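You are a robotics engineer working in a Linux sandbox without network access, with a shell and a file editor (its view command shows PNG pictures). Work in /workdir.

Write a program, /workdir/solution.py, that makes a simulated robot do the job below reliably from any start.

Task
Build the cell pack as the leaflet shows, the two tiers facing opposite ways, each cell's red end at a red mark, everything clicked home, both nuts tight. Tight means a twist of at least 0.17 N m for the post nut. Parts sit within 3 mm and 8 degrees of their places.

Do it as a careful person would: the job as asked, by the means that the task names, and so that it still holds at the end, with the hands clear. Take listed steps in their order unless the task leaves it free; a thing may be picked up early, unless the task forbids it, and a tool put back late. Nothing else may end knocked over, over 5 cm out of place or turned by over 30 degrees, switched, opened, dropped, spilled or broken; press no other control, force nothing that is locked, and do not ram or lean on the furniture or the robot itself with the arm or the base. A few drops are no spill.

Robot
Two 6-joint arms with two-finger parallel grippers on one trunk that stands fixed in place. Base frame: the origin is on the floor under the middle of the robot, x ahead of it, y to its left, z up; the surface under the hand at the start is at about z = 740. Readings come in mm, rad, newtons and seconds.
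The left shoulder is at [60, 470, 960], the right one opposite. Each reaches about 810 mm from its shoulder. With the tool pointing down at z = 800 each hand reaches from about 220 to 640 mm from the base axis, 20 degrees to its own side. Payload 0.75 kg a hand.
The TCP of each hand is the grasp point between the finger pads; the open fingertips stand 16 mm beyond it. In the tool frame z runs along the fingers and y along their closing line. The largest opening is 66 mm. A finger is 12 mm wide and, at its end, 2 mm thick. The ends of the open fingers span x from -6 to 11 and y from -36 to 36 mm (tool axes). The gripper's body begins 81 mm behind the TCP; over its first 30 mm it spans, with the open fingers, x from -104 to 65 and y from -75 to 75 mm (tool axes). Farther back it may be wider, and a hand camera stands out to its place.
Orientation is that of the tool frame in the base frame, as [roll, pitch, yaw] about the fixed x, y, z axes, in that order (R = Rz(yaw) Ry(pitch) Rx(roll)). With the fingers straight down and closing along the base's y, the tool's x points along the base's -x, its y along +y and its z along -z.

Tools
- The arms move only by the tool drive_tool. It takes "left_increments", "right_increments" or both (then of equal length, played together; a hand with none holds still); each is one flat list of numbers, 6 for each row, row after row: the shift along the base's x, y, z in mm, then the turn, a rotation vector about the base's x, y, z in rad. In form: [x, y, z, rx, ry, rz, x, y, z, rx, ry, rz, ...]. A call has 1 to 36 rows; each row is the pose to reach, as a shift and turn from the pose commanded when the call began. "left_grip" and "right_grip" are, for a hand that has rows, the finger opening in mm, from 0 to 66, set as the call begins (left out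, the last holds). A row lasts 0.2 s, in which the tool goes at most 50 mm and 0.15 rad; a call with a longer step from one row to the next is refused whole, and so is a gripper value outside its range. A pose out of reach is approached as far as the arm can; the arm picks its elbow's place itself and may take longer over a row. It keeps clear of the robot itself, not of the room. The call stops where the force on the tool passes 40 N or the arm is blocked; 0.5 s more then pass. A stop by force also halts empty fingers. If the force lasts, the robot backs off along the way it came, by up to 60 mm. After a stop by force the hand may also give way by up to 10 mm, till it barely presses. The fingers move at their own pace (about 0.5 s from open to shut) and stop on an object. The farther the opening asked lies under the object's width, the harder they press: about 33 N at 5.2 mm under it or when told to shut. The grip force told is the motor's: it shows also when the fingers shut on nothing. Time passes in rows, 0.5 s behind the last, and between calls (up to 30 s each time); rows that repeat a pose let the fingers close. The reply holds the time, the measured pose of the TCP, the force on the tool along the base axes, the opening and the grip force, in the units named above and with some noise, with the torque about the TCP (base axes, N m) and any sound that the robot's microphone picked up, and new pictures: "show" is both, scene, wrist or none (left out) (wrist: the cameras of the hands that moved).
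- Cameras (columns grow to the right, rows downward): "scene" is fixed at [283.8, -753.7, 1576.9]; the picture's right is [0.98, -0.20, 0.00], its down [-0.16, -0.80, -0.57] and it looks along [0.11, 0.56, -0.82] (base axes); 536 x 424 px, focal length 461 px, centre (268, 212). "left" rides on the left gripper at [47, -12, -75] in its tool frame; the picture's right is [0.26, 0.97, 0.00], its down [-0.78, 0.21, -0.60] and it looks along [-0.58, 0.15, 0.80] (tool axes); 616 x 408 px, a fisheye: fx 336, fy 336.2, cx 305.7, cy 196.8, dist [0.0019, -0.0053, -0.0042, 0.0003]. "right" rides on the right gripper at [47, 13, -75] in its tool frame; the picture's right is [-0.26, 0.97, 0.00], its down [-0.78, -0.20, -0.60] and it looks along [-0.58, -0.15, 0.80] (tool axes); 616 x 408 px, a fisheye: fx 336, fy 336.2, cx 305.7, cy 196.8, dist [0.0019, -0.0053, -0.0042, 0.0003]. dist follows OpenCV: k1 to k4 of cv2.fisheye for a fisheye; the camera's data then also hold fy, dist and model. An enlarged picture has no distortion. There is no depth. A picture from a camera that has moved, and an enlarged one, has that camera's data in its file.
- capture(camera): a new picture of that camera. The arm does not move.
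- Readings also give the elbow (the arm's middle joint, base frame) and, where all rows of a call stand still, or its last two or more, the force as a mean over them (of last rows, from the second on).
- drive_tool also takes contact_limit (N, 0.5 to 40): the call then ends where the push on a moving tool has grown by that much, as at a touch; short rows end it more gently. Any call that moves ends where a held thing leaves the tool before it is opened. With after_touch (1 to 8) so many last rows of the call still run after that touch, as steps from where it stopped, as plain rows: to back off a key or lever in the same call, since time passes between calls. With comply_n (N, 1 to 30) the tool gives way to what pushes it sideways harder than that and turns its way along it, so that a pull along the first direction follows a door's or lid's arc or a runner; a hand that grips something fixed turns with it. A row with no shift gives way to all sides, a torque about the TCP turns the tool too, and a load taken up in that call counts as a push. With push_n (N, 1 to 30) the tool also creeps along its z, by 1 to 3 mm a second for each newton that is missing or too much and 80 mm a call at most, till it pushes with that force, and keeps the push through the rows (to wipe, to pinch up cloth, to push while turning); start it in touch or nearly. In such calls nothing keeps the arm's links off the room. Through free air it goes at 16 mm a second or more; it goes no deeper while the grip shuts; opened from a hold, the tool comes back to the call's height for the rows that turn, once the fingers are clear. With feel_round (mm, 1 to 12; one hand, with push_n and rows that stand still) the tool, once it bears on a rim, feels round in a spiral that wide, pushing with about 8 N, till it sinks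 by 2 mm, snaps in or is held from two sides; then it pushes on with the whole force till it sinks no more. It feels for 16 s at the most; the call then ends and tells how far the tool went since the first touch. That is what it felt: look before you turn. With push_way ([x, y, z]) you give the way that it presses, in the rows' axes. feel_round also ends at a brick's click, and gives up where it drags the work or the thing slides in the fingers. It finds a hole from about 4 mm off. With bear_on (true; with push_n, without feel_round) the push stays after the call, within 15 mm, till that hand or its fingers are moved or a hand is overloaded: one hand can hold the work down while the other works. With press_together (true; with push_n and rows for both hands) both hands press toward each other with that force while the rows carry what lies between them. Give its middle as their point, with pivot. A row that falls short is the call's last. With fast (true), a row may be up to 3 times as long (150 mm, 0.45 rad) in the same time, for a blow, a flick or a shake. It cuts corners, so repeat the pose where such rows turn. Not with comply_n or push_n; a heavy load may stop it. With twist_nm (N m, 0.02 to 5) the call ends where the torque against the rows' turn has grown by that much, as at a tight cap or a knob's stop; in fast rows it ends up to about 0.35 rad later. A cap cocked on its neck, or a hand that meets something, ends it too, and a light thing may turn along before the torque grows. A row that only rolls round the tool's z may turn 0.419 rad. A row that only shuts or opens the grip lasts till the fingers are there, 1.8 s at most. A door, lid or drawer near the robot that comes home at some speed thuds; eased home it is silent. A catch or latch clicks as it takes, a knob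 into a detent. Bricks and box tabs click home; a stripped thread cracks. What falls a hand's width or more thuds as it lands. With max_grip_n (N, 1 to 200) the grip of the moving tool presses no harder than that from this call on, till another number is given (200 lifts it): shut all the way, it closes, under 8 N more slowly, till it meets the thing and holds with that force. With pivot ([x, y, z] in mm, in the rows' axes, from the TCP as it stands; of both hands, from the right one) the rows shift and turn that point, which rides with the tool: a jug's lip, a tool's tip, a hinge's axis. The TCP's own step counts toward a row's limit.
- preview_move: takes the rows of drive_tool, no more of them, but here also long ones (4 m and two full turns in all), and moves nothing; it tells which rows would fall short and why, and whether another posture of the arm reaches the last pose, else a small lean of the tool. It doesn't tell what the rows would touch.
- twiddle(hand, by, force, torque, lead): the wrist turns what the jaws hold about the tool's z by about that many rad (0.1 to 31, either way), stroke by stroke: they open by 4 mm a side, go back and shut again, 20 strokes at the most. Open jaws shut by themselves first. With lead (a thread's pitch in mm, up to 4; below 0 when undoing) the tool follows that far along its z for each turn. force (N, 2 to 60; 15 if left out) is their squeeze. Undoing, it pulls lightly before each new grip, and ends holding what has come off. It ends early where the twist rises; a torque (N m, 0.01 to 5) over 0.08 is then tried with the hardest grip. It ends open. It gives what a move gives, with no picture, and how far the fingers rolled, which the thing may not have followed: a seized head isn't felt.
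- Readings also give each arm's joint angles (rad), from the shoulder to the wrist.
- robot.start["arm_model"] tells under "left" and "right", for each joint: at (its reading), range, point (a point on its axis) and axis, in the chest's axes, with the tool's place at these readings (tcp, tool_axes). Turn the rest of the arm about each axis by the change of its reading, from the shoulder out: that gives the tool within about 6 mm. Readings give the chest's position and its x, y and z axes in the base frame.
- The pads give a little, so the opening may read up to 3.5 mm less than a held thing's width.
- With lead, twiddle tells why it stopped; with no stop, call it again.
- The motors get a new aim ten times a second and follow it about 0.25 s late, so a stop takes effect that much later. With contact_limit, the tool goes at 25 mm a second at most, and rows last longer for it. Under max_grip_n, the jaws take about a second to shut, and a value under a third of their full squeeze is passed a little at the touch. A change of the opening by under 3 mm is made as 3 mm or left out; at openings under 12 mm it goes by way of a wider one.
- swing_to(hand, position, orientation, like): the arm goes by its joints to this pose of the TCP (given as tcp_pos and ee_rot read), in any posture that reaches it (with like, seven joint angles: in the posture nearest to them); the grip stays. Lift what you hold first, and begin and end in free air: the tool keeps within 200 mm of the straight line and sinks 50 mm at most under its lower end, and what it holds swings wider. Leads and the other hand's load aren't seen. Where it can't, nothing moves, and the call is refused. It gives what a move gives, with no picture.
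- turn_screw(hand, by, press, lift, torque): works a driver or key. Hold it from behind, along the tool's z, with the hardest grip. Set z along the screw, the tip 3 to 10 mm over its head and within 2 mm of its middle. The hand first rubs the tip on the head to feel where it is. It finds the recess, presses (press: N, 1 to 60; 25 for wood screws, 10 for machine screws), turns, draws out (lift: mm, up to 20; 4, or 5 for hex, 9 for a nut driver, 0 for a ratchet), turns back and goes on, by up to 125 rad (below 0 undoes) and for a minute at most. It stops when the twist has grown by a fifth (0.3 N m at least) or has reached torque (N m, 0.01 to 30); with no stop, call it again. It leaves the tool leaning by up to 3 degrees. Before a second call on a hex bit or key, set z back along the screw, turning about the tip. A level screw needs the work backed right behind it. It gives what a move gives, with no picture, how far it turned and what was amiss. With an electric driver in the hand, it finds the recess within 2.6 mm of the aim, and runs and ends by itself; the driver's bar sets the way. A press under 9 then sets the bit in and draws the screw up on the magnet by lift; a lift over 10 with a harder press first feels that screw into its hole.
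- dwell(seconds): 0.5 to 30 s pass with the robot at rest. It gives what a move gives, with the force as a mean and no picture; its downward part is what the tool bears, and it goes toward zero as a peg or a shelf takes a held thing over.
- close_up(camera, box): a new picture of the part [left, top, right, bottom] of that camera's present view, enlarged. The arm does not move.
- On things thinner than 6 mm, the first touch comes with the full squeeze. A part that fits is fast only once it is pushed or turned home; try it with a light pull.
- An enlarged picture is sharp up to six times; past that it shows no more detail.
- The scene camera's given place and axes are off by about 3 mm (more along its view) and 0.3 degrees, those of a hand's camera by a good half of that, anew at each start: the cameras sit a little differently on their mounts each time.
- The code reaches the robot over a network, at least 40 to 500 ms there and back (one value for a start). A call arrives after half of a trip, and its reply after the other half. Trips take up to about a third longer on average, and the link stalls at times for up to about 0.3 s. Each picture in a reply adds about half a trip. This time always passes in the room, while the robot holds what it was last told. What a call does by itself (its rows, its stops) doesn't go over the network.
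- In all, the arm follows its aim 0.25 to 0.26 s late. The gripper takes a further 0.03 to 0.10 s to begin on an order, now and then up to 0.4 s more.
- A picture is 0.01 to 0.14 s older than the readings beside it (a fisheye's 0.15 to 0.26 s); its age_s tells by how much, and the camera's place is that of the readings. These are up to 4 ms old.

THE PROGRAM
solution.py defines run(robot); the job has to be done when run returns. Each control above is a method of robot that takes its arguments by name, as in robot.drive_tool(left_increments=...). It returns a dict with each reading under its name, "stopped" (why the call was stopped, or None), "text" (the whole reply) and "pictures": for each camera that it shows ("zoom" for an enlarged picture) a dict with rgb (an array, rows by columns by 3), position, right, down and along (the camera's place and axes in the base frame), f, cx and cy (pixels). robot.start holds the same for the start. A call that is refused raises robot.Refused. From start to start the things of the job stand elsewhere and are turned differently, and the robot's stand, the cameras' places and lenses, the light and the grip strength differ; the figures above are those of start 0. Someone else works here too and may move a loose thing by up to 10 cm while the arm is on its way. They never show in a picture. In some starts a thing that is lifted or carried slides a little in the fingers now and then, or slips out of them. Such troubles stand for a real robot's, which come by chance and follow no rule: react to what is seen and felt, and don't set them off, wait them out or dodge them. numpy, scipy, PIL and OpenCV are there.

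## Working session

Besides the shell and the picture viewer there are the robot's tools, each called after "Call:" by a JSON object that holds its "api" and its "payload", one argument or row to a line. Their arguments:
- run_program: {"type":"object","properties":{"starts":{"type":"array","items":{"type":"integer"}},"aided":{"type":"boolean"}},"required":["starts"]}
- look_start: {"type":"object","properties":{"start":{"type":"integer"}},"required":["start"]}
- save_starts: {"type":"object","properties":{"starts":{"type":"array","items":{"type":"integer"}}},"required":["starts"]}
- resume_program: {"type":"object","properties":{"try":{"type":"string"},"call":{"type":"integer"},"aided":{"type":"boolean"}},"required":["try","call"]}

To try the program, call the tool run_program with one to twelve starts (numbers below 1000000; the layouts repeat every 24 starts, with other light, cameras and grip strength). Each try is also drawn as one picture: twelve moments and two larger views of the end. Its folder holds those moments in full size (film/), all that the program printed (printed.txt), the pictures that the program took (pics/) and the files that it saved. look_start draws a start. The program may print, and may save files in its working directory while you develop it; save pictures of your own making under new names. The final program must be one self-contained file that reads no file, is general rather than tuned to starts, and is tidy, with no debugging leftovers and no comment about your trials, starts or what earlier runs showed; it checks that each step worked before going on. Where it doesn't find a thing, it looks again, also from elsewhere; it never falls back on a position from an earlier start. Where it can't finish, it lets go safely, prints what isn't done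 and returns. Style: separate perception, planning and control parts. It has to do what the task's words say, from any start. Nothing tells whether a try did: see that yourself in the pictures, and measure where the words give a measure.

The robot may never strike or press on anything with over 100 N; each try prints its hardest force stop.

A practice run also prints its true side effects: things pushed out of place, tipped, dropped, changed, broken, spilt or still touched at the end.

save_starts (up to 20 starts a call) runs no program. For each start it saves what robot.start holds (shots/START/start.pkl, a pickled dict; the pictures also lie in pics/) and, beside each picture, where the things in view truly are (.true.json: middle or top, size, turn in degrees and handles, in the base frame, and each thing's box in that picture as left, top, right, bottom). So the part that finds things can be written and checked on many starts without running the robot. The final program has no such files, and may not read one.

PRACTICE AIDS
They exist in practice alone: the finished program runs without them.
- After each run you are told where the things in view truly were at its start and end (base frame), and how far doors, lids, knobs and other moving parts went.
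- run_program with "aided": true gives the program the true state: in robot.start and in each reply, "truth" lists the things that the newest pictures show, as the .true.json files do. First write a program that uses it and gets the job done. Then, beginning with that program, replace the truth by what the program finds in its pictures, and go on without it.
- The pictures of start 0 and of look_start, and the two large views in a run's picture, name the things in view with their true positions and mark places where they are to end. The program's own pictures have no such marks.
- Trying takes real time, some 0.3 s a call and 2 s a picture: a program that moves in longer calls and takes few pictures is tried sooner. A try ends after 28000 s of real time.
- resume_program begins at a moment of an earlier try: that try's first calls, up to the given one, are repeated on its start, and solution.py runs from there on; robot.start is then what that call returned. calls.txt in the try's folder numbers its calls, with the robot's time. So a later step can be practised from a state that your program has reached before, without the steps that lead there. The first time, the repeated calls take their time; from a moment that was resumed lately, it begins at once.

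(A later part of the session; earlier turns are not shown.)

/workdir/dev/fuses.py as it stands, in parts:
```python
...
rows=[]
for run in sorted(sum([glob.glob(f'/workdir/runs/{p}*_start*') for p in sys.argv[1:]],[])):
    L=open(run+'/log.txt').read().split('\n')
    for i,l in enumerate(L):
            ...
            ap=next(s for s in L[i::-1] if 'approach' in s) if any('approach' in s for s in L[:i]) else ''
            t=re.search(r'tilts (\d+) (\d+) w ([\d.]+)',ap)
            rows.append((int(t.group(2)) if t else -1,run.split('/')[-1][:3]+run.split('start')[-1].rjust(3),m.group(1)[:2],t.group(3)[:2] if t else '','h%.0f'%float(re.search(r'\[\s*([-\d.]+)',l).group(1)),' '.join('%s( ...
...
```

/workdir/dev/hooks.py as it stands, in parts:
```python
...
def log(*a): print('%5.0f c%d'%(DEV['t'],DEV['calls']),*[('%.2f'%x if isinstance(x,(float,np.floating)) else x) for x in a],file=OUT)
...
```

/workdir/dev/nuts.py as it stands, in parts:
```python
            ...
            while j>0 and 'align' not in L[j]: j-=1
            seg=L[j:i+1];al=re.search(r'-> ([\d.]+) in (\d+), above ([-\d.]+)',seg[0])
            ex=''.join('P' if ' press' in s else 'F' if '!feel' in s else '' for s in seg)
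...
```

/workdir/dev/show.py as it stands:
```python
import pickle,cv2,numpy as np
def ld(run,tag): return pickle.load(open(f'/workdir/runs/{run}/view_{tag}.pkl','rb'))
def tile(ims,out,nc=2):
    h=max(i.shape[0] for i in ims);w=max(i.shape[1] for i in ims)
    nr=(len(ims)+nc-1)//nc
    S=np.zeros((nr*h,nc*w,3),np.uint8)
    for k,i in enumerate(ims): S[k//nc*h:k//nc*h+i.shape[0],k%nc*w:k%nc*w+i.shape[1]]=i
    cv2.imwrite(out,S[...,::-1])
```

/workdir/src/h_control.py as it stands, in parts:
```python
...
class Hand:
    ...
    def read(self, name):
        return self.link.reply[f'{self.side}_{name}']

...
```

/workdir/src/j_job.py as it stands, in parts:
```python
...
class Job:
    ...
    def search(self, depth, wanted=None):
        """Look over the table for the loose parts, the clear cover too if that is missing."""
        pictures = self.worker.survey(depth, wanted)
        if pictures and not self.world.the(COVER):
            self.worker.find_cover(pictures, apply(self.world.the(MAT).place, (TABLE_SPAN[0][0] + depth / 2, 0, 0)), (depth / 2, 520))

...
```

```bash
cd /workdir; cat src/d_arm.py; cat dev/lib.py dev/ed.py
```

```text
# =====================================================================================
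# The robot: its hands' shape, its arms' kinematics and how their readings err
# =====================================================================================

TIP = np.array([3.6, 0.0, 16.2])
WIDEST = 66.0
DOWN = np.diag([-1.0, 1.0, -1.0])
UPPER_ARM, FOREARM, HAND_LENGTH = np.array([59.55, 0.0, 300.0]), 300.0, 199.7
JOINT_LOW = np.array([-3.054, -1.815, 0.45, -3.054, 0.2, -3.054])
JOINT_HIGH = np.array([3.054, 1.221, 3.106, 3.054, 2.199, 3.054])
WRIST_REACH = 599.3

# An arm's errors and their usual sizes: joint offsets, sag under gravity, link lengths,
# the shift and tilt of its stand, the shift and turn of its camera.
OFFSETS, SAG, STRETCH, STAND, MOUNT = slice(0, 6), slice(6, 10), slice(10, 12), slice(12, 17), slice(17, 23)
ERROR_SIZES = np.r_[[2 * DEG] * 6, [0.6 * DEG] * 4, 2, 2, 3, 3, 3, [0.5 * DEG] * 2, [1.2] * 3, [0.2 * DEG] * 3]


def finger_points(side, gap, depths):
    """The corners of a finger's sections at some distances behind its tip, in the tool's frame."""
    return np.array([(x, side * (gap / 2 + y), TIP[2] - d) for d in depths
                     for x in (8.7 + 0.19 * d, -1.4 - 0.354 * d) for y in (0.1 * d - 0.2, min(1.3 + 0.46 * d, 27))])


def fingertip_shape(gap):
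    solids = [Solid(finger_points(side, gap, (0, 42)), BLACK) for side in (-1, 1)]
    for solid in solids:
        solid.edges = solid.edges[solid.edges[:, :2, 2].max(1) > 0]
    return solids


def finger_shape(gap):
    """What the fingers hide from the hand's camera."""
    return [Solid(points, FINGER, traced=False) for side in (-1, 1)
            for points in (finger_points(side, gap, (0, 56, 85)),
                           corners((0, 32), side * (gap / 2 + np.array([5, 28])), (-46, -80)))]


@lru_cache(maxsize=None)
def hand_cloud(narrow, wide):
    """Points on the fingertips at two openings, on the fingers' shanks, and on the hand's body."""
    tips = skin([Solid(finger_points(side, gap, (0, 18)), FINGER) for side in (-1, 1) for gap in {narrow, wide}], 2.0)
    shanks = skin(finger_shape(wide), 6.0)
    body = [box((-40, 40), (-75, 75), (-81, -130), FINGER), box((25, 66), (-30, 30), (-68, -110), FINGER),
            box((-104, -30), (-35, 35), (-85, -140), FINGER), box((-45, 45), (-45, 45), (-130, -230), FINGER)]
    return tips, shanks[shanks[:, 2] < TIP[2] - 18], skin(body, 20.0)


def turns(axis, angles):
    """Rotation matrices about one of the axes (0, 1 or 2), for an array of angles."""
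    out = np.zeros(np.shape(angles) + (3, 3))
    a, b = (axis + 1) % 3, (axis + 2) % 3
    out[..., axis, axis] = 1
    out[..., a, a] = out[..., b, b] = np.cos(angles)
    out[..., b, a] = np.sin(angles)
    out[..., a, b] = -out[..., b, a]
    return out


def poses(places, rotations):
    out = np.zeros(np.broadcast_shapes(np.shape(places)[:-1], np.shape(rotations)[:-2]) + (4, 4))
    out[..., :3, :3], out[..., :3, 3], out[..., 3, 3] = rotations, places, 1
    return out


class Arm:
    """One arm's kinematics. Joint angles are as read; all methods take arrays of them or of poses."""

    def __init__(self, side, given_mount):
        self.side, self.sign, self.given_mount = side, 1 if side == 'left' else -1, given_mount
        self.shoulder = np.array([60.0, 470.0 * self.sign, 960.0])
        self.errors = np.zeros(len(ERROR_SIZES))

    def chain(self, q, stretch=np.zeros(2)):
        """The tool's pose, and a point on each joint's axis and that axis."""
        swivel = turns(2, q[..., 0])
        upper, fore = swivel @ turns(1, q[..., 1]), swivel @ turns(1, q[..., 1] + q[..., 2])
        twisted = fore @ turns(2, q[..., 3])
        tool = twisted @ turns(1, q[..., 4]) @ turns(2, q[..., 5])
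        elbow = self.shoulder + upper @ UPPER_ARM + upper[..., 2] * stretch[..., :1]
        wrist = elbow + fore[..., 2] * (FOREARM + stretch[..., 1:])
        shoulder = np.broadcast_to(self.shoulder, elbow.shape)
        return (poses(wrist + tool[..., 2] * HAND_LENGTH, tool),
                np.stack([shoulder, shoulder, elbow, wrist, wrist, wrist], -2),
                np.stack([swivel[..., 2], swivel[..., 1], swivel[..., 1], fore[..., 2], twisted[..., 1], tool[..., 2]], -2))

    def read_pose(self, q):
        return self.chain(q)[0]

    def loads(self, q):
        """How hard gravity turns each joint, in units of the hand's weight at a forearm's length."""
        tool, points, axes = self.chain(q)
        masses = ((tool[..., :3, 3] - 100 * tool[..., :3, 2], 1.0, 5), (points[..., 3, :], 0.8, 2), (points[..., 2, :], 1.0, 1))
        levers = np.cross(-EZ, axes)
        return sum(weight * (levers * (at[..., None, :] - points)).sum(-1) * (np.arange(6) <= last)
                   for at, weight, last in masses) / FOREARM

    def true_pose(self, q, errors=None):
        errors = self.errors if errors is None else errors
        bent = q + errors[..., OFFSETS]
        bent[..., 1:5] += errors[..., SAG] * self.loads(q)[..., 1:5]
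        stand = errors[..., STAND]
        lean = turns(0, stand[..., 3]) @ turns(1, stand[..., 4])
        return poses(stand[..., :3] + self.shoulder - lean @ self.shoulder, lean) @ self.chain(bent, errors[..., STRETCH])[0]

    def mount(self, errors=None):
        """The camera's true pose in the tool's frame."""
        off = (self.errors if errors is None else errors)[..., MOUNT]
        return self.given_mount @ poses(off[..., :3], turns(0, off[..., 3]) @ turns(1, off[..., 4]) @ turns(2, off[..., 5]))

    def read_joints(self, tools):
        """The joint angles at which the tool reads as given; a pose beyond reach gives a straight arm."""
        wrist = tools[..., :3, 3] - HAND_LENGTH * tools[..., :3, 2] - self.shoulder
        upper, crook = np.linalg.norm(UPPER_ARM), np.arctan2(UPPER_ARM[0], UPPER_ARM[2])
        bend = np.arccos(np.clip(((wrist ** 2).sum(-1) - upper ** 2 - FOREARM ** 2) / (2 * upper * FOREARM), -1, 1))
        swivel = np.arctan2(wrist[..., 1], wrist[..., 0])
        lift = np.arctan2(np.hypot(wrist[..., 0], wrist[..., 1]), wrist[..., 2]) - crook \
            - np.arctan2(FOREARM * np.sin(bend), upper + FOREARM * np.cos(bend))
        m = turns(1, -(lift + bend + crook)) @ turns(2, -swivel) @ tools[..., :3, :3]
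        return np.stack([swivel, lift, bend + crook, np.arctan2(m[..., 1, 2], m[..., 0, 2]),
                         np.arccos(np.clip(m[..., 2, 2], -1, 1)), np.arctan2(m[..., 2, 1], -m[..., 2, 0])], -1)

    def leaned(self, tools, most):
        """Poses that lean about the fingertips by what it takes to bring the wrist within its reach, but by no more than `most`."""
        along, lever = tools[..., :3, 2], HAND_LENGTH + TIP[2]
        wrist = tools[..., :3, 3] - HAND_LENGTH * along - self.shoulder
        axis, lack = np.cross(along, unit(wrist)), np.linalg.norm(wrist, axis=-1, keepdims=True) - WRIST_REACH
        turn = unit(axis) * np.clip(lack / lever / (np.linalg.norm(axis, axis=-1, keepdims=True) + 1e-6), 0, most)
        turned = Rotation.from_rotvec(turn.reshape(-1, 3)).as_matrix().reshape(turn.shape + (3,)) @ tools[..., :3, :3]
        return poses(tools[..., :3, 3] + TIP[2] * (along - turned[..., 2]), turned)

    def joints(self, tools, rounds=3, lean=7 * DEG):
        """The joint angles to be read when the tool truly is at the given poses, or leans from them for lack of reach."""
        q = self.read_joints(tools)
        for _ in range(rounds):
            wanted = self.read_pose(q) @ np.linalg.inv(self.true_pose(q)) @ tools
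            q = self.read_joints(self.leaned(wanted, lean) if lean else wanted)
        return q

    def slack(self, q):
        """The least distance of a joint from the end of its useful range."""
        return np.minimum(q - JOINT_LOW, JOINT_HIGH - q).min(-1)

    def rates(self, q, points):
        """How points that ride with the tool move with each joint: points by joints by 3, in mm for each rad."""
        tool, origins, axes = self.chain(q)
        return np.cross(axes, apply(tool, points)[:, None] - origins)


class Calibration:
    """Estimates the arms' errors together with the places of the level parts that their cameras have seen."""

    def __init__(self, arms):
        self.arms, self.places, self.guesses, self.sightings = arms, [], [], []

    def add_place(self, guess):
        self.places.append(guess)
        self.guesses.append(guess)
        return len(self.places) - 1

    def add_sighting(self, arm, q, camera, fit, index):
        """A fit of the part at place `index`, or with neither q nor index of the arm's own fingertips."""
        floor = np.diag(np.square([0.05] * 3 + [0.05 * DEG] * 3 if q is None else [0.3] * 3 + [0.15 * DEG] * 3))
        weight = np.linalg.inv(np.linalg.inv(6 * fit.information + 1e-6 * np.eye(6)) + floor)
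        self.sightings.append((arm, q, inv(camera) @ fit.place, weight, index))

    def solve(self, rounds=3):
        count = len(ERROR_SIZES)
        probes = np.vstack([np.zeros(count), np.diag(ERROR_SIZES) * 0.01])
        first = count * len(self.arms)
        sizes = np.r_[np.tile(ERROR_SIZES, len(self.arms)), np.tile([40, 40, 10 * DEG], len(self.places))]
        for _ in range(rounds):
            state = np.concatenate([arm.errors for arm in self.arms]
                                   + [between(g, p)[[0, 1, 5]] for g, p in zip(self.guesses, self.places)])
            matrix, vector, misses = np.diag(1 / sizes ** 2), -state / sizes ** 2, []
            for arm, q, seen, weight, index in self.sightings:
                errors = arm.errors + probes
                found = arm.mount(errors) @ seen if q is None else arm.true_pose(q, errors) @ arm.mount(errors) @ seen
                turned = found[1:, :3, :3] @ found[0, :3, :3].T
                rate = np.zeros((6, len(sizes)))
                at = count * self.arms.index(arm)
                rate[:, at:at + count] = np.vstack([(found[1:, :3, 3] - found[0, :3, 3]).T,
                                                    turned[:, (2, 0, 1), (1, 2, 0)].T]) / (ERROR_SIZES * 0.01)
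                if index is not None:
                    rate[(0, 1, 5), first + 3 * index + np.arange(3)] = -1
                miss = between(found[0], np.eye(4) if index is None else self.places[index])
                misses.append(miss @ weight @ miss)
                trusted = rate.T @ weight / (1 + misses[-1] / 15)
                matrix += trusted @ rate
                vector += trusted @ miss
            step = np.linalg.solve(matrix, vector)
            for k, arm in enumerate(self.arms):
                arm.errors = arm.errors + step[count * k:count * (k + 1)]
            self.places = [nudge(p, np.r_[x, y, 0, 0, 0, yaw]) for p, (x, y, yaw) in zip(self.places, step[first:].reshape(-1, 3))]
        return misses
import sys,glob;sys.path.insert(0,'/workdir/dev')
from show import *
for f in sorted(glob.glob('/workdir/src/*.py')): exec(compile(open(f).read(),f,'exec'))
np.set_printoptions(precision=2,suppress=True,linewidth=160)
_s=open('/workdir/dev/fitmodel.py').read();exec(_s[_s.index('def overlay'):])
def repic(d,arm=None,gap=66):
    p=Picture.__new__(Picture);p.__dict__.update(d);p._channels=None;p.screens=[(finger_shape(gap),inv(arm.mount()))] if arm else []
    return p
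def load_x1(run):
    LOG,SAVE,E,P=pickle.load(open(f'/workdir/runs/{run}/x1.pkl','rb'));A={};pics=[]
    for s in E: A[s]=Arm(s,E[s][1]);A[s].errors=E[s][0]
    for s,q,g,d in SAVE:
        if s in A: p=repic(d,A[s],g);p.camera=A[s].true_pose(p.q)@A[s].mount();pics.append(p)
    return A,pics,P
def topview(pics,frame,xs,ys,z,step):
    X,Y=np.meshgrid(np.arange(xs[1],xs[0],-step),np.arange(ys[1],ys[0],-step),indexing='ij');W=apply(frame,np.stack([X,Y,0*X+z],-1))
    out=np.zeros(X.shape+(3,),np.uint8);best=np.zeros(X.shape)
    for p in pics:
        px=p.pixels(W);d=p.camera[:3,3]-W;r=np.linalg.norm(d,axis=-1);sc=(d[...,2]/r)**4/r*p.clear(px)*p.focal[0]
        m=sc>best;out[m]=p.sample(px,p.rgb)[m];best[m]=sc[m]
    for x in range(int(np.ceil(xs[0]/50))*50,int(xs[1]),50): cv2.putText(out,str(x),(0,int((xs[1]-x)/step)+4),0,.4,(255,0,255));out[int((xs[1]-x)/step),::6]=(255,0,255)
    for y in range(int(np.ceil(ys[0]/50))*50,int(ys[1]),50): cv2.putText(out,str(y),(int((ys[1]-y)/step),10),0,.4,(255,0,255));out[::6,min(int((ys[1]-y)/step),out.shape[1]-1)]=(255,0,255)
    return out
KINDS={k.name:k for k in (MAT,BASE,HOLDER,DECK,CELL,NUT,YELLOW_FUSE,GREEN_FUSE,PLUG,COVER)}
SEATS={s.name:s for s in LEAFLET}
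def mkworld(ts):
    w=World();w.unseen=[]
    for n,p,m in ts: w.add(KINDS[n],p).seat=SEATS.get(m)
    return w
def loadrun(run,final=True):
    run=sorted(glob.glob(f'/workdir/runs/{run}*'))[0];D=pickle.load(open(run+'/dev.pkl','rb'));A={};pics=[]
    for s,(e,g) in D['arms'].items(): A[s]=Arm(s,g);A[s].errors=e
    F=[f for f in sorted(glob.glob(run+'/pics/*.png'),key=lambda f:int(f.split('/')[-1].split('_')[0])) if '/000_' not in f]
    for k,d in enumerate(D['pics']):
        p=HandPicture.__new__(HandPicture);p.__dict__.update(d);p._channels=None
        if final: p.arm=A[d['side']]
        else: p.arm=Arm(d['side'],d['given']);p.arm.errors=d['errors']
        p.rgb=cv2.imdecode(d['png'],1) if 'png' in d else cv2.imread(F[k])[...,::-1].copy()
        p.recalibrate();pics.append(p)
    return A,pics,mkworld(D['world'])
def truth_of(run,when='start'):
    pass
def draw(p,W,scale=1,skip=()):
    im=cv2.resize(p.rgb,None,fx=scale,fy=scale,interpolation=cv2.INTER_CUBIC) if scale!=1 else p.rgb.copy();v=inv(p.camera)
    for t in W.things:
        if t.kind is MAT or t.kind in skip: continue
        pts,n,ch=visible_edges(p,t.kind.shape,v@t.place,p.screens,5)
        for u in (p.project(apply(v@t.place,pts))+.5)*scale-.5: cv2.circle(im,tuple(np.round(u*16).astype(int)),10,(255,0,255) if t.kind is NUT else (0,0,255),-1,cv2.LINE_AA,4)
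    return im
def desc(t): return '%s(%.0f %.0f %.0f y%.0f e%.0f)'%(t.kind.name[:4],*t.middle,heading(t.place[:,0 if t.kind in(CELL,NUT,BASE,HOLDER,DECK,MAT) else 1])/DEG,t.evidence)
def sub(f,a,b,n=1):
    f=f if '/' in f else [g for g in __import__('glob').glob('/workdir/src/*.py') if g.split('/')[-1].startswith(f)][0]
    s=open(f).read();assert a in s,(f,a);open(f,'w').write(s.replace(a,b,n))
def cut(f,a,b,new):
    "replace from the text a up to (not including) the text b; b None = end"
    f=f if '/' in f else [g for g in __import__('glob').glob('/workdir/src/*.py') if g.split('/')[-1].startswith(f)][0]
    s=open(f).read();i=s.index(a);j=len(s) if b is None else s.index(b,i+1);open(f,'w').write(s[:i]+new+s[j:])
```

```bash
cd /workdir; cat > dev/ent.py <<'E'
# usage: ent.py RUN... : entries of fuses, plug and cover that caught
import glob,re,sys,collections
tot=collections.Counter()
for run in sorted(sum([glob.glob(f'/workdir/runs/{p}*_start*') for p in sys.argv[1:]],[])):
    try: L=open(run+'/log.txt').read().split('\n')
    except OSError: continue
    tl=''
    for i,l in enumerate(L):
        m=re.search(r'tilts (\d+) (\d+)',l)
        if m: tl=m.group(2)
        m=re.search(r'enter (yellow fuse|green fuse|plug|cover|upper holder|fuse deck)',l)
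        if m:
            j=i
            while j>0 and 'align' not in L[j]: j-=1
            seg=L[j:i+1];al=re.search(r'-> ([\d.]+) in (\d+), above ([-\d.]+)',seg[0])
            ex=''.join('P' if ' press' in s else 'F' if '!feel' in s else '' for s in seg)
            tot[m.group(1)[-5:],ex,'!!' in l]+=1
            if 'F' in ex or '!!' in l:
                f=[re.search(r'\[.*\]',s).group()[1:].split()[:3] for s in seg if '!feel' in s]
                print(run.split('/')[-1],m.group(1)[:6],'tilt',tl,'al',al and al.group(1),ex,*f,re.sub(' +',' ',l[l.index('['):]))
print(sorted(tot.items()))
E
python3 dev/ent.py 043 045 046 047
```

```text
043_start18 green  tilt 45 al 0.33 PF ['-0.63', '1.02', '-6.18'] [3.62 3.39] 
043_start22 yellow tilt 45 al 0.24 PF ['1.45', '0.68', '-2.23'] [9.1 9.2] !!
043_start22 green  tilt 52 al 0.23 PF ['5.68', '-1.41', '-11.12'] [6. 5.9] 
043_start22 cover tilt 15 al 0.38 PF ['-0.36', '-0.19', '-12.25'] [-2.62 0.87] 
043_start23 yellow tilt 68 al 0.29 PF ['-0.44', '0.49', '-3.98'] [5.26 5.31] 
043_start23 green  tilt 68 al 0.94 PF ['-0.33', '-0.12', '-3.57'] [5.83 5.81] 
045_start28 green  tilt 45 al 0.37 PF ['1.91', '0.69', '-6.24'] [5.48 5.21] 
045_start33 plug tilt 67 al 0.46 PF ['-0.59', '-0.68', '-5.89'] [2.25 2.15] 
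045_start40 cover tilt 22 al 1.97 PF ['1.68', '-2.46', '-3.61'] [37.83 29.92] !!
045_start40 cover tilt 22 al 1.26 PF ['1.32', '0.43', '-2.83'] [33.56 27.81] !!
045_start40 cover tilt 22 al 0.30 PF ['2.21', '-1.52', '-3.17'] [27.94 22.43] !!
046_start29 cover tilt 7 al 0.33  [34.93 33.72] aside 6.1 !!
046_start29 cover tilt 7 al 0.72  [35.45 33.93] aside 7.3 !!
047_start51 cover tilt 15 al 0.18  [-6.22 -5.16] aside 0.6 !!
047_start52 cover tilt 15 al 1.21  [-4.73 -7.07] aside 4.1 !!
047_start55 green  tilt 45 al 0.21 PF ['2.48', '0.85', '-2.71'] [5.63 5.72] aside 0.7 
047_start55 cover tilt 15 al 0.21 PF ['-1.91', '3.', '-13.66'] [1.62 2.19] aside 0.8 
047_start55 plug tilt 45 al 0.19 PF ['2.24', '3.11', '-0.24'] [10.13 10.21] aside 5.1 !!
047_start56 green  tilt 60 al 0.19 PF ['1.2', '0.41', '-3.22'] [5.07 5.17] aside 1.5 
047_start62 yellow tilt 52 al 0.29 PF ['0.05', '0.01', '-4.91'] [4.98 4.98] aside 0.7 
047_start62 green  tilt 60 al 0.34 PF ['-0.96', '0.37', '-4.92'] [4.99 4.88] aside 0.1 
047_start63 yellow tilt 45 al 0.30 PF ['3.08', '0.52', '-2.31'] [6.5 6.52] aside 1.1 
047_start63 plug tilt 67 al 0.26 PF ['8.64', '0.97', '-11.65'] [2.86 2.92] aside 8.2 
047_start63 plug tilt 60 al 0.34 PF ['-3.29', '-1.82', '-8.35'] [2.43 2.34] aside 1.1 
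[((' deck', '', False), 28), ((' deck', 'P', False), 2), ((' fuse', '', False), 4), ((' fuse', 'P', False), 47), ((' fuse', 'PF', False), 10), ((' fuse', 'PF', True), 1), (('cover', '', False), 16), (('cover', '', True), 4), (('cover', 'P', False), 10), (('cover', 'PF', False), 2), (('cover', 'PF', True), 3), (('older', '', False), 29), (('older', 'P', False), 1), (('plug', '', False), 20), (('plug', 'P', False), 3), (('plug', 'PF', False), 3), (('plug', 'PF', True), 1)]
```

```bash
cd /workdir; for s in 51 52; do n=$(grep -n "enter cover" runs/047_start$s/log.txt | head -1 | cut -d: -f1); sed -n "$((n-11)),$((n+22))p" runs/047_start$s/log.txt | grep -v unsteady | sed 's/  */ /g' | cut -c1-125; echo; done
```

```text
 2022 c1068 measure cover 0.99 159 [ 0.37 -0.75 2.1 0.67 -1.41 0.81]
 2022 c1068 seen [ 0.37 -0.75 2.1 0.67 -1.41 0.81] ok
 2030 c1072 grasp miss [-0.13 -2.3 1.15 -0.36 -0.12 -0.23] gap 20.20 12.70
 2038 c1078 held 0.70 57 [ 0.32 0.2 0.39 0.56 1.12 -0.27]
 2040 c1079 pack True [-0.81 0.79 -0.1 0.16 0.07 0.21] [462.08 11.1 750.29]
 2044 c1082 held 0.85 69 [-2.31 -0.35 7.83 -0.56 0.98 -0.13]
 2046 c1083 pack True [ 0.2 -0.1 -0.07 0.02 -0.01 0.05] [462.28 11. 750.22]
 2052 c1087 align 0.78 -> 0.18 in 4, above -1.2
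 2054 c1088 sink 5.77 [-0.25 0.67 -6.94] F [-13.2, 15.3, -0.5]
 2056 c1091 held 0.86 71 [-0.46 0.48 3.76 0.62 -0.63 0.42]
 2056 c1091 enter cover 0.00 [-6.22 -5.16] aside 0.6 !!
 2062 c1095 held 0.78 70 [ 0.23 -0.04 0.05 -0.16 0.34 -0.06]
 2064 c1096 pack True [-0.08 -0.02 -0.19 -0.07 0.02 -0.02] [462.21 10.98 750.03]
 2068 c1099 held 0.79 71 [ 0.1 0.02 -0. -0. 0.13 -0.03]
 2069 c1100 pack True [ 0.1 0.21 0.31 0.04 -0.04 -0.02] [462.3 11.18 750.34]
 2077 c1105 align 0.90 -> 0.22 in 5, above -6.0
 2078 c1106 sink 0.99 [-0.39 0.12 -2.77] F [-13.4, 13.8, -0.9]
 2081 c1109 held 0.88 111 [ 0.23 0.19 0.03 -0.1 0.41 -0.16]
 2081 c1109 enter cover 0.58 [ 0.58 -0.1 ] aside 0.8 
 2081 c1109 let go cover 20.20
 2083 c1110 released cove(462 11 828 y89 e0) in pack [-0.73 -0.26 57.84 -0.51 0.23 0.11] gap 32.20
 2088 c1113 align 0.48 -> 0.48 in 0, above 7.1
 2090 c1114 sink 9.06 [-0.67 0.53 -6.62] F [-10.0, 10.0, 3.6]
 2097 c1118 text ['heard: snap']
 2098 c1119 press 21 [-0.1 0.61 0.92] from [-0.05 0.04 2.43] tilt15 [ 10. -12. 22.]
 2102 c1122 == checkpoint cover
 2102 c1122 approach r plug(279 -314 745 y-79 e24) cost 2.60 tilts 9 8 w 16.60 28.60 to [282. -54.7 744.9]
 2116 c1128 measure plug 0.95 207 [-1.06 0.55 2.9 0.91 0.37 0.18]
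 2116 c1128 seen [-0.68 0.61 2.97 4.37 0.59 0.01] ok
 2124 c1131 grasp miss [ 0.14 -0.13 -0.04 0.16 0.04 0.09] gap 15.90 32.50
 2133 c1137 held 0.98 127 [-0.05 -0.06 0.57 0.81 0.17 0.34]
 2139 c1139 sink 11.76 [-0.67 -1.63 -4.1 ] F [-4.0, -9.1, 11.4]
 2140 c1140 let go plug 15.90

 1781 c1070 measure cover 0.99 160 [-0.86 -1.16 1.23 -0.24 0.47 -0.35]
 1781 c1070 seen [-0.86 -1.16 1.23 -0.24 0.47 -0.35] ok
 1788 c1073 grasp miss [-1.11 0.15 -1.97 0.27 0.17 0.24] gap 20.30 12.90
 1795 c1079 held 0.64 46 [-2.56 -1. 7.48 -2.21 -1.31 0.72]
 1797 c1080 pack True [0.67 0.43 0.29 0.02 0.02 0.27] [423.14 -40.99 749.67]
 1800 c1083 held 0.65 54 [-0.56 -0.22 3.65 -0.68 -0.71 -0.71]
 1801 c1084 pack True [-0.29 -0.21 0.07 0. -0.01 0.03] [422.85 -41.2 749.73]
 1811 c1092 align 0.97 -> 1.21 in 8, above 1.9
 1812 c1093 sink 8.87 [-0.79 -0.82 -8.13] F [3.7, 3.2, 4.4]
 1815 c1096 held 0.71 60 [-1.67 0.47 7.62 0.72 -2.49 -0.96]
 1815 c1096 enter cover 0.00 [-4.73 -7.07] aside 4.1 !!
 1819 c1100 held 0.59 89 [-1.84 -0.69 7.42 -1.07 -3.75 -1.09]
 1821 c1101 pack True [ 0.18 0.02 -0.13 0.04 0.02 -0.09] [423.02 -41.18 749.61]
 1824 c1104 held 0.68 103 [-0.78 -0.2 3.52 -0.79 -1.52 -0.71]
 1826 c1105 pack True [ 0.05 0.23 0.29 -0.03 0.01 0.11] [423.07 -40.95 749.9 ]
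 1836 c1113 align 2.30 -> 0.42 in 8, above 3.0
 1837 c1114 sink 10.01 [ -1.63 -1.9 -11.41] F [-8.4, -5.1, 0.4]
 1840 c1117 held 0.63 92 [-0.12 -0.24 0.01 0.37 -0.92 -0.26]
 1840 c1117 enter cover -1.20 [ 0.31 -0.46] aside 2.2 
 1840 c1117 let go cover 20.30
 1842 c1118 released cove(423 -39 828 y91 e0) in pack [-0.39 2. 57.52 -0.58 0.04 0.81] gap 32.00
 1848 c1123 pack True [ 0.18 -0.71 -0.38 -0.01 0.16 -0.03] [423.26 -41.66 749.52]
 1850 c1124 align 0.40 -> 0.40 in 0, above 5.2
 1852 c1125 sink 7.21 [-0.19 -0.43 -4.68] F [-12.2, -12.7, 2.5]
 1856 c1128 text ['heard: snap']
 1858 c1129 press 16 [ 0.07 -0.13 1.62] from [0.05 0.41 2.53] tilt0 [ 3. 5. 19.]
 1860 c1131 == checkpoint cover
 1860 c1131 approach r plug(452 -226 755 y167 e29) cost 2.64 tilts 7 8 w 16.60 28.60 to [282. -54.7 744.9]
 1866 c1135 measure plug 0.99 208 [-0.03 0.02 0.45 2.16 0.17 -0. ]
 1866 c1135 seen [ 0.65 -0.22 0.39 2.28 1.43 1.32] ok
 1872 c1138 grasp miss [-0.27 0.18 -0.4 0.4 -0.01 -0.2 ] gap 16.00 33.20
 1886 c1145 held 0.96 117 [0.23 0.04 0.18 1.37 0.13 0.52]
 1891 c1147 sink 9.95 [-0.98 -1.09 -4.01] F [-5.7, -11.6, 10.5]
```

```bash
cd /workdir; cat dev/vv.py; grep -n "def fit_held" -A32 src/f_find.py; python3 dev/vv.py 047_start52:1079,1083,1096,1100,1104,1117
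```

```text
# vv.py RUN:n,n RUN:n ... -> v/a.png : the pictures at or just before these calls
exec(open('/workdir/dev/lib.py').read())
ims=[]
for a in sys.argv[1:]:
    run,ns=a.split(':');A,pics,W=loadrun(run,False)
    for n in ns.split(','):
        raw=n.endswith('r');n=int(n.rstrip('r'));p=[p for p in pics if p.number<=n][-1];nx=[q for q in pics if q.number>p.number]
        im=p.rgb.copy() if raw else draw(p,mkworld([t for t in (nx[0].world if nx else p.world) if not t[2] and t[0] not in('base',)]))
        im=cv2.resize(im,(int(im.shape[1]*340/im.shape[0]),340),interpolation=cv2.INTER_AREA);cv2.putText(im,run[9:]+':%d'%p.number,(4,18),0,.6,(255,0,255),2);ims.append(im)
rows=[[]]
for im in ims:
    if sum(i.shape[1] for i in rows[-1])+im.shape[1]>1400: rows.append([])
    rows[-1].append(im)
rows=[np.hstack(r) for r in rows];w=max(r.shape[1] for r in rows)
cv2.imwrite('/workdir/v/a.png',np.vstack([np.pad(r,((0,0),(0,w-r.shape[1]),(0,0))) for r in rows])[...,::-1])
248:    def fit_held(self, picture, thing):
249-        """Fit the part that is between the fingers: it can only have slid and turned in their plane."""
250-        others, axes, best = self.neighbours(thing.middle, [thing]), picture.tool[:3, :3], Fit(thing.place)
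251-        for slid, turned in ((0, 0), (4, 0), (8, 0), (2, 0.2), (2, -0.2)):
252-            about = shift(*apply(picture.tool, TIP))
253-            fit = Fit(shift(z=-slid) @ about @ spin(axes[:, 1] * turned) @ inv(about) @ thing.place)
254-            for reach in (4, 1.5):
255-                fit = fit_shape([picture], thing.kind.shape, fit.place, [2, 1, 1, 0.03, 0.1, 0.03], others, reach, 5, axes)
256-            best = max(best, fit, key=lambda one: one.share)
257-            if best.share > thing.kind.convincing + 0.1:
258-                break
259-        return best
260-
261-    def fit_seated(self, picture, thing, above=0.0):
262-        """Fit a part that is in its seat or about a height above it. Returns the fit, and the part's pose in the seat's frame."""
263-        home, others = self.world.the(BASE).place @ thing.seat.home, self.neighbours(thing.middle, [thing])
264-        fits = [fit_shape([picture], thing.kind.shape, shift(z=z) @ home, [0.3, 0.3, 4, 0.02, 0.02, 0.01], others, 2.5, 5)
265-                for z in {0.0, above / 2, above}]
266-        best = max(fits, key=lambda fit: fit.share)
267-        return best, inv(home) @ best.place
268-
269-    def open_side(self, picture, cover):
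270-        """Light through the cover's open side crosses one wall only. Returns how much bluer it is through its top than through its foot."""
271-        view, (width, length, height) = inv(picture.camera), COVER_SIZE
272-        pixels = corners(np.arange(0, picture.width, 4), np.arange(0, picture.height, 4), [0])[:, :2]
273-        rays, rgb = picture.rays(pixels), picture.sample(pixels, cv2.blur(picture.rgb, (5, 5))) + 1.0
274-        behind = cast(picture.screens + [(solids, view @ at) for solids, at in self.world.bodies([cover])], rays)[1]
275-
276-        def through(solids):
277-            return np.isfinite(cast([(solids, view @ cover.place)], rays)[0])
278-
279-        def face(z, inset):
280-            return through([mark(around(0, width - inset), around(0, length - inset), z, SMOKE)])
```

View /workdir/v/a.png

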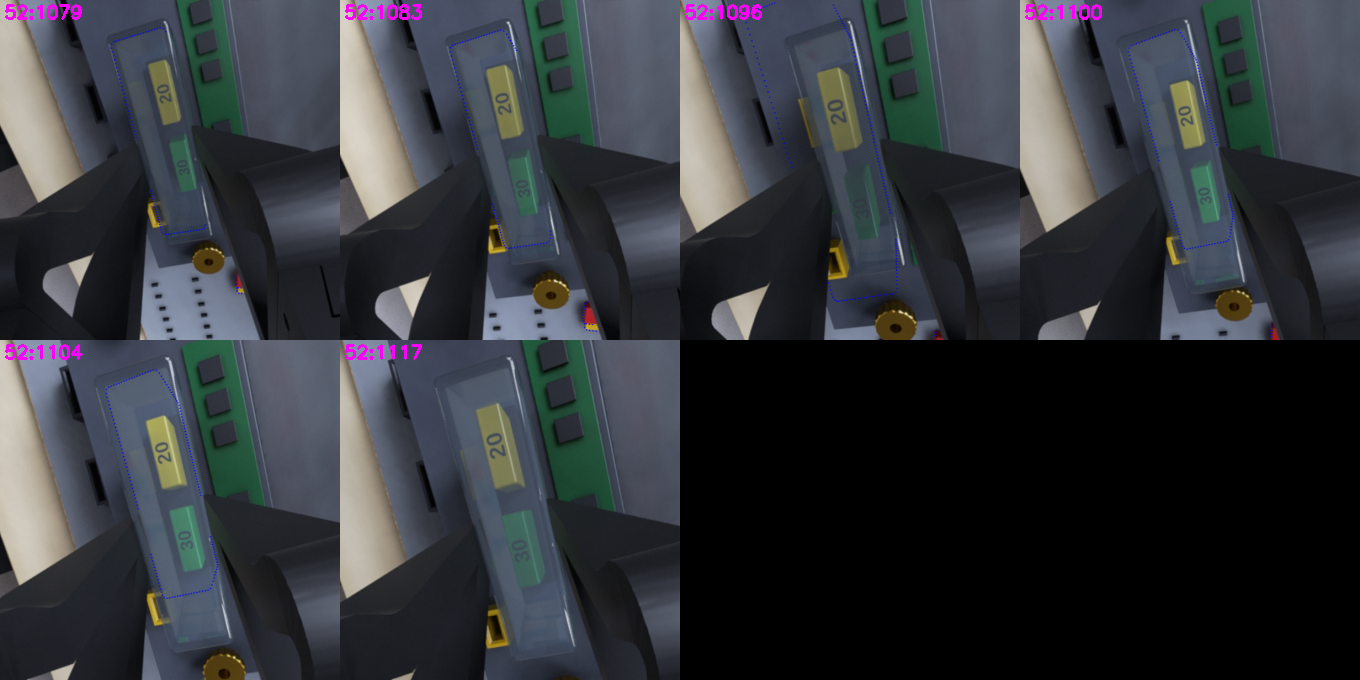

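```bash
cd /workdir; cat src/c_vision.py | sed -n 1,305p | grep -n "def \|class " ; sed -n '/^def find_edges/,$p;' src/c_vision.py | head -5; sed -n '/^class Fit/,$p' src/c_vision.py
```

```text
7:class Picture:
10:    def __init__(self, data):
20:    def _bent(self, angle):
23:    def project(self, points):
31:    def rays(self, pixels):
42:    def pixels(self, points):
45:    def on_level(self, pixels, z):
50:    def inside(self, pixels, border=0):
54:    def channels(self):
60:    def sample(self, pixels, layers=None):
66:    def clear(self, pixels, others=()):
71:    def scale(self, point):
75:    def silhouette(self, solids, place, margin):
90:def opponent(rgb):
95:def tints(rgb):
106:def cast(bodies, rays):
125:def visible_edges(picture, solids, place, others=(), spacing=7.0):
160:def match_edges(picture, pixels, normal, change, reach):
181:class Fit:
184:    def __init__(self, place, share=0.0, count=0, information=None):
189:def fit_shape(pictures, solids, place, spread, others=(), reach=4.0, spacing=7.0, axes=np.eye(3)):
230:def search_shape(picture, solids, place, level, size, reach, yaws, step, others=()):
235:    def grid(half):
239:    def looks(rgb, known):
244:    def correlate(a, b):
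263:def crisp_edges(picture):
269:def edge_field(picture, shown, grid):
282:def haze_field(picture, grounds, grid):
295:def rectangle_template(sizes, yaw, step):
class Fit:
    """A fitted pose, how much of the expected outline was found, and the pose's information matrix."""

    def __init__(self, place, share=0.0, count=0, information=None):
        self.place, self.share, self.count = place, share, count
        self.information = np.zeros((6, 6)) if information is None else information


def fit_shape(pictures, solids, place, spread, others=(), reach=4.0, spacing=7.0, axes=np.eye(3)):
    """Move a shape till its edges lie on those in the pictures.

    `spread` is how far the guess `place` may be off (six standard deviations, along and about `axes`),
    `reach` how far the search for edges begins (mm).
    """
    guess, prior = place, np.kron(np.eye(2), axes) / np.square(spread) @ np.kron(np.eye(2), axes).T
    result = Fit(place)
    for stage in (1.0, 0.7, 0.4, 0.2, 0.1):
        found = []
        for picture in pictures:
            view = inv(picture.camera)
            points, normal, change = visible_edges(picture, solids, view @ place,
                                                   [(s, view @ p) for s, p in others] + picture.screens, spacing)
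            if len(points):
                seen = apply(view @ place, points)
                scale = picture.focal[0] / np.median(np.linalg.norm(seen, axis=1))
                pixels, limit = picture.project(seen), max(2.5, reach * stage * scale)
                offset, clarity, tinted = match_edges(picture, pixels, normal, change, limit)
                found.append((picture, points, normal, (pixels * normal).sum(1) + offset,
                              clarity * np.where(tinted, 1, 0.4), np.where(tinted, 1, 0.4), limit))
        if not found:
            return Fit(guess)
        for inner in range(4):
            matrix, vector, good, total, count = np.zeros((6, 6)), np.zeros(6), 0.0, 0.0, 0
            for picture, points, normal, target, weight, worth, limit in found:
                world = apply(place, points)
                pixels = picture.pixels(world)
                rate = np.stack([((picture.pixels(world + 0.01 * e) - pixels) * normal).sum(1) for e in np.eye(3)], 1)
                rate = np.hstack([rate, np.cross(world - place[:3, 3], rate)]) / 0.01
                miss = target - (pixels * normal).sum(1)
                trust = weight / (1 + (miss / max(0.8, limit / (2 + inner))) ** 2) ** 2 / 4
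                matrix += rate.T @ (rate * trust[:, None])
                vector += rate.T @ (trust * miss)
                close = (np.abs(miss) < 1.5) & (weight > 0)
                good, total, count = good + worth[close].sum(), total + worth.sum(), count + int(close.sum())
            place = nudge(place, np.linalg.solve(matrix + prior, vector + prior @ between(place, guess)))
        result = Fit(place, good / total, count, matrix)
    return result


def search_shape(picture, solids, place, level, size, reach, yaws, step, others=()):
    """Slide and turn a shape on its level till its colours match the picture's best. Returns the match and the pose.

    `size` is half the shape's extent and `reach` how far it may slide (both along x and y). `others` are left out of the picture.
    """
    def grid(half):
        xs, ys = (np.arange(-n, n + 1) * step for n in np.ceil(np.array(half) / step))
        return np.stack(np.broadcast_arrays(xs[:, None] + place[0, 3], ys + place[1, 3], level), -1)

    def looks(rgb, known):
        light = rgb.mean(-1)
        light = (light - np.median(light[known])) / 250 if known.any() else 0 * light
        return (np.dstack([tints(rgb), light]) * known[..., None]).astype(np.float32)

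    def correlate(a, b):
        return sum(cv2.matchTemplate(a[..., k], b[..., k], cv2.TM_CCORR) for k in range(a.shape[2]))

    view, window = inv(picture.camera), grid(size)
    pixels = picture.pixels(grid(np.add(size, reach)))
    known = picture.clear(pixels, others)
    seen = looks(picture.sample(pixels, picture.rgb).astype(np.float32), known)
    energy = correlate((seen ** 2).sum(-1, keepdims=True), np.ones(window.shape[:2] + (1,), np.float32))
    rays, best = unit(apply(view, window).reshape(-1, 3)), (-1.0, place)
    for yaw in yaws:
        turned = nudge(place, np.r_[0, 0, 0, 0, 0, yaw])
        drawn = looks(cast([(solids, view @ turned)], rays)[1].reshape(window.shape), np.ones(window.shape[:2], bool))
        match = correlate(seen, drawn) / np.sqrt((np.maximum(energy, 0) + 0.3 * (drawn ** 2).sum()) * (drawn ** 2).sum() + 1e-6)
        at = np.unravel_index(match.argmax(), match.shape)
        if match[at] > best[0]:
            best = float(match[at]), shift(*((at - (np.array(match.shape) - 1) / 2) * step)) @ turned
    return best


def crisp_edges(picture):
    """For each pixel the slope of the logarithm of its warm light, at a fine scale and at a coarse one."""
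    light = np.log(picture.rgb.astype(np.float32) @ np.float32([0.65, 0.35, 0]) + 20)
    return np.dstack([cv2.GaussianBlur(light, (0, 0), blur) for blur in (0.8, 2.4)])


def edge_field(picture, shown, grid):
    """On a level grid, how crisp an edge the picture has and its doubled angle, as a vector; and how well each point shows."""
    pixels = picture.pixels(grid)
    known = picture.inside(pixels, 4) & (picture.sample(pixels, shown.astype(np.float32))[..., 0] > 0.99)
    down, across = np.gradient(picture.sample(pixels, crisp_edges(picture)), axis=(0, 1))
    fine, coarse = np.moveaxis(down ** 2 + across ** 2, -1, 0)
    noise = 6 * np.median(fine[known]) if known.any() else 1.0
    crisp = np.maximum(fine - coarse, 0) / (fine + noise) / (fine + 1e-12)
    field = np.dstack([down[..., 0] ** 2 - across[..., 0] ** 2, 2 * down[..., 0] * across[..., 0]]) * crisp[..., None]
    worth = known * ramp(np.linalg.norm(grid - picture.camera[:3, 3], axis=-1), 450, 250)
    return (field * worth[..., None]).astype(np.float32), worth.astype(np.float32)


def haze_field(picture, grounds, grid):
    """On a level grid, how much bluer a picture is than the bare `grounds` (masks) are; and how well each point shows."""
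    pixels = picture.pixels(grid)
    rgb = picture.sample(pixels, cv2.blur(picture.rgb, (3, 3))) + 5.0
    blue, haze, known = np.log(rgb[..., 2] / rgb[..., 0]), np.zeros(grid.shape[:2]), np.zeros(grid.shape[:2])
    worth = picture.inside(pixels, 4) * ramp(np.linalg.norm(grid - picture.camera[:3, 3], axis=-1), 450, 250)
    for ground in grounds:
        over = (picture.sample(pixels, ground.astype(np.float32))[..., 0] > 0.99) & (worth > 0)
        if over.sum() > 400:
            haze[over], known[over] = np.clip(blue[over] - np.median(blue[over]), -0.05, 0.12), worth[over]
    return (haze * known)[..., None].astype(np.float32), known.astype(np.float32)


def rectangle_template(sizes, yaw, step):
    """The edge field of a rectangle, and its haze against its surroundings."""
    half = int((np.hypot(*sizes) / 2 + 14) / step)
    points = np.stack(np.mgrid[-half:half + 1, -half:half + 1], -1) * step @ turns(2, yaw)[:2, :2]
    beyond = np.abs(points) - np.array(sizes) / 2 + 0.5
    sides = np.exp(-(beyond / 1.5) ** 2) * (beyond[..., ::-1] < 0)
    sides /= np.sqrt(sides.sum((0, 1)))
    weight = (sides[..., 0] - sides[..., 1]) / sides.sum()
    inside, outside = beyond.max(-1) < 0, np.abs(beyond.max(-1) - 10) < 4
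    haze = 3 * (inside / inside.sum() - 0.7 * outside / outside.sum())
    return np.dstack([weight * np.cos(2 * yaw), weight * np.sin(2 * yaw), haze]).astype(np.float32)
```

```bash
cd /workdir; python3 - <<'E'
import glob,re,numpy as np,collections
rows=collections.defaultdict(list)
for run in sorted(glob.glob('runs/04[3567]_start*')):
    kind=None
    for l in open(run+'/log.txt'):
        m=re.search(r'approach . (\w+)\(',l)
        if m: kind=m.group(1);n=0
        m=re.search(r'held ([\d.]+) (\d+) \[(.*)\]',l)
        if m:
            v=np.array(m.group(3).split(),float);n+=1
            rows[kind].append(v)
            if np.abs(v[[0,2]]).max()>3 or abs(v[4])>8: print(run[5:],kind,n,m.group(1),m.group(2),v.round(1))
for k,v in rows.items(): print(k,len(v),np.percentile(np.abs(v),90,axis=0).round(1))
E
```

```text
043_start12 cove 1 1.00 63 [-0.8 -0.   3.7  0.  -0.7 -0.2]
043_start12 cove 1 0.70 61 [ 1.8 -0.3  4.7 -0.3  3.6  1.2]
043_start12 cove 1 0.94 61 [-1.2  0.4  3.8  0.5 -0.4  0.3]
043_start12 cove 1 0.91 59 [-2.7 -0.6  3.2 -1.   0.2  0.4]
043_start12 cove 1 0.98 83 [-1.2 -0.2  3.5 -0.1 -1.6 -0.2]
043_start12 cove 1 1.00 84 [-1.6 -0.   3.3 -0.3 -1.6 -0.5]
043_start12 cove 1 0.77 66 [-4.7  0.1  2.3 -0.1 -7.3  0.6]
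043_start18 cove 3 0.74 76 [-0.9  0.2  3.6 -1.7  2.7 -0.5]
043_start22 gree 2 0.83 113 [ -0.4   0.   -0.2   0.1 -10.1  -0.1]
043_start22 gree 3 0.98 113 [ 2.   0.1  1.2 -0.4 15.8 -0.4]
045_start26 cove 1 0.82 76 [ 3.  -0.4  4.1 -0.8  4.3  1.3]
045_start29 nut 1 0.77 169 [-1.6  0.4  3.2 -0.4 -0.3  0. ]
045_start30 cove 1 0.99 129 [-3.3  1.4  4.8  0.   2.   0.9]
045_start30 cove 1 0.75 67 [-1.4 -0.1  7.8 -0.4 -1.2  0.5]
045_start30 cove 2 0.77 68 [-2.5  0.9  7.4  1.6  1.  -0. ]
045_start31 cove 2 0.98 50 [-1.8 -0.2  7.8 -0.2 -0.7  0.4]
045_start33 uppe 1 0.95 393 [-2.3  0.1  3.6  0.1 -5.1 -0.3]
045_start33 cove 1 0.74 39 [-1.8 -0.1  7.7 -0.3 -1.1 -0.2]
045_start40 cove 9 0.30 16 [ 6.6 -0.6 -2.2 -0.3 10.4 -0.4]
046_start29 gree 1 0.77 123 [ -3.9   0.2   1.2   0.5 -12.1   0.5]
047_start51 cove 2 0.85 69 [-2.3 -0.4  7.8 -0.6  1.  -0.1]
047_start51 cove 3 0.86 71 [-0.5  0.5  3.8  0.6 -0.6  0.4]
047_start52 cove 1 0.64 46 [-2.6 -1.   7.5 -2.2 -1.3  0.7]
047_start52 cove 2 0.65 54 [-0.6 -0.2  3.6 -0.7 -0.7 -0.7]
047_start52 cove 3 0.71 60 [-1.7  0.5  7.6  0.7 -2.5 -1. ]
047_start52 cove 4 0.59 89 [-1.8 -0.7  7.4 -1.1 -3.8 -1.1]
047_start52 cove 5 0.68 103 [-0.8 -0.2  3.5 -0.8 -1.5 -0.7]
047_start53 yell 1 0.94 152 [ 0.5 -0.1 -3.7 -0.3  0.   0.6]
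047_start58 cove 2 0.82 64 [-2.3 -0.3  7.8 -0.5  0.9 -0.1]
047_start61 cell 1 0.96 189 [-0.5  0.   3.9 -0.1 -1.6  0.1]
047_start61 cell 1 0.84 149 [ 0.4 -0.2  3.7 -0.  -0.3  0.2]
047_start61 cove 1 0.96 50 [-1.5 -0.3  3.9 -0.4  0.1 -0.7]
047_start63 yell 3 0.99 110 [-1.8 -0.1 -1.1 -0.2 -9.  -0.6]
047_start63 cove 1 0.95 58 [-1.9 -0.1  7.7 -0.1  0.8 -0.6]
047_start63 cove 1 0.81 69 [-1.1 -0.3  4.  -0.6  1.6 -0.1]
047_start67 cove 1 0.83 57 [-3.2  0.   7.5 -0.1  1.5  0.8]
cell 386 [0.7 0.4 1.3 0.2 2.4 0.6]
nut 223 [0.8 0.2 1.1 0.8 1.2 0.3]
cove 210 [1.8 0.7 3.5 1.1 2.5 0.7]
uppe 104 [0.3 0.3 0.4 0.2 0.3 0.3]
fuse 90 [0.2 0.2 0.3 0.2 0.3 0.2]
yell 114 [0.6 0.3 0.7 0.4 1.2 0.4]
gree 109 [0.6 0.3 0.7 0.6 2.3 0.5]
plug 106 [0.5 0.2 1.  0.8 1.5 0.4]
```

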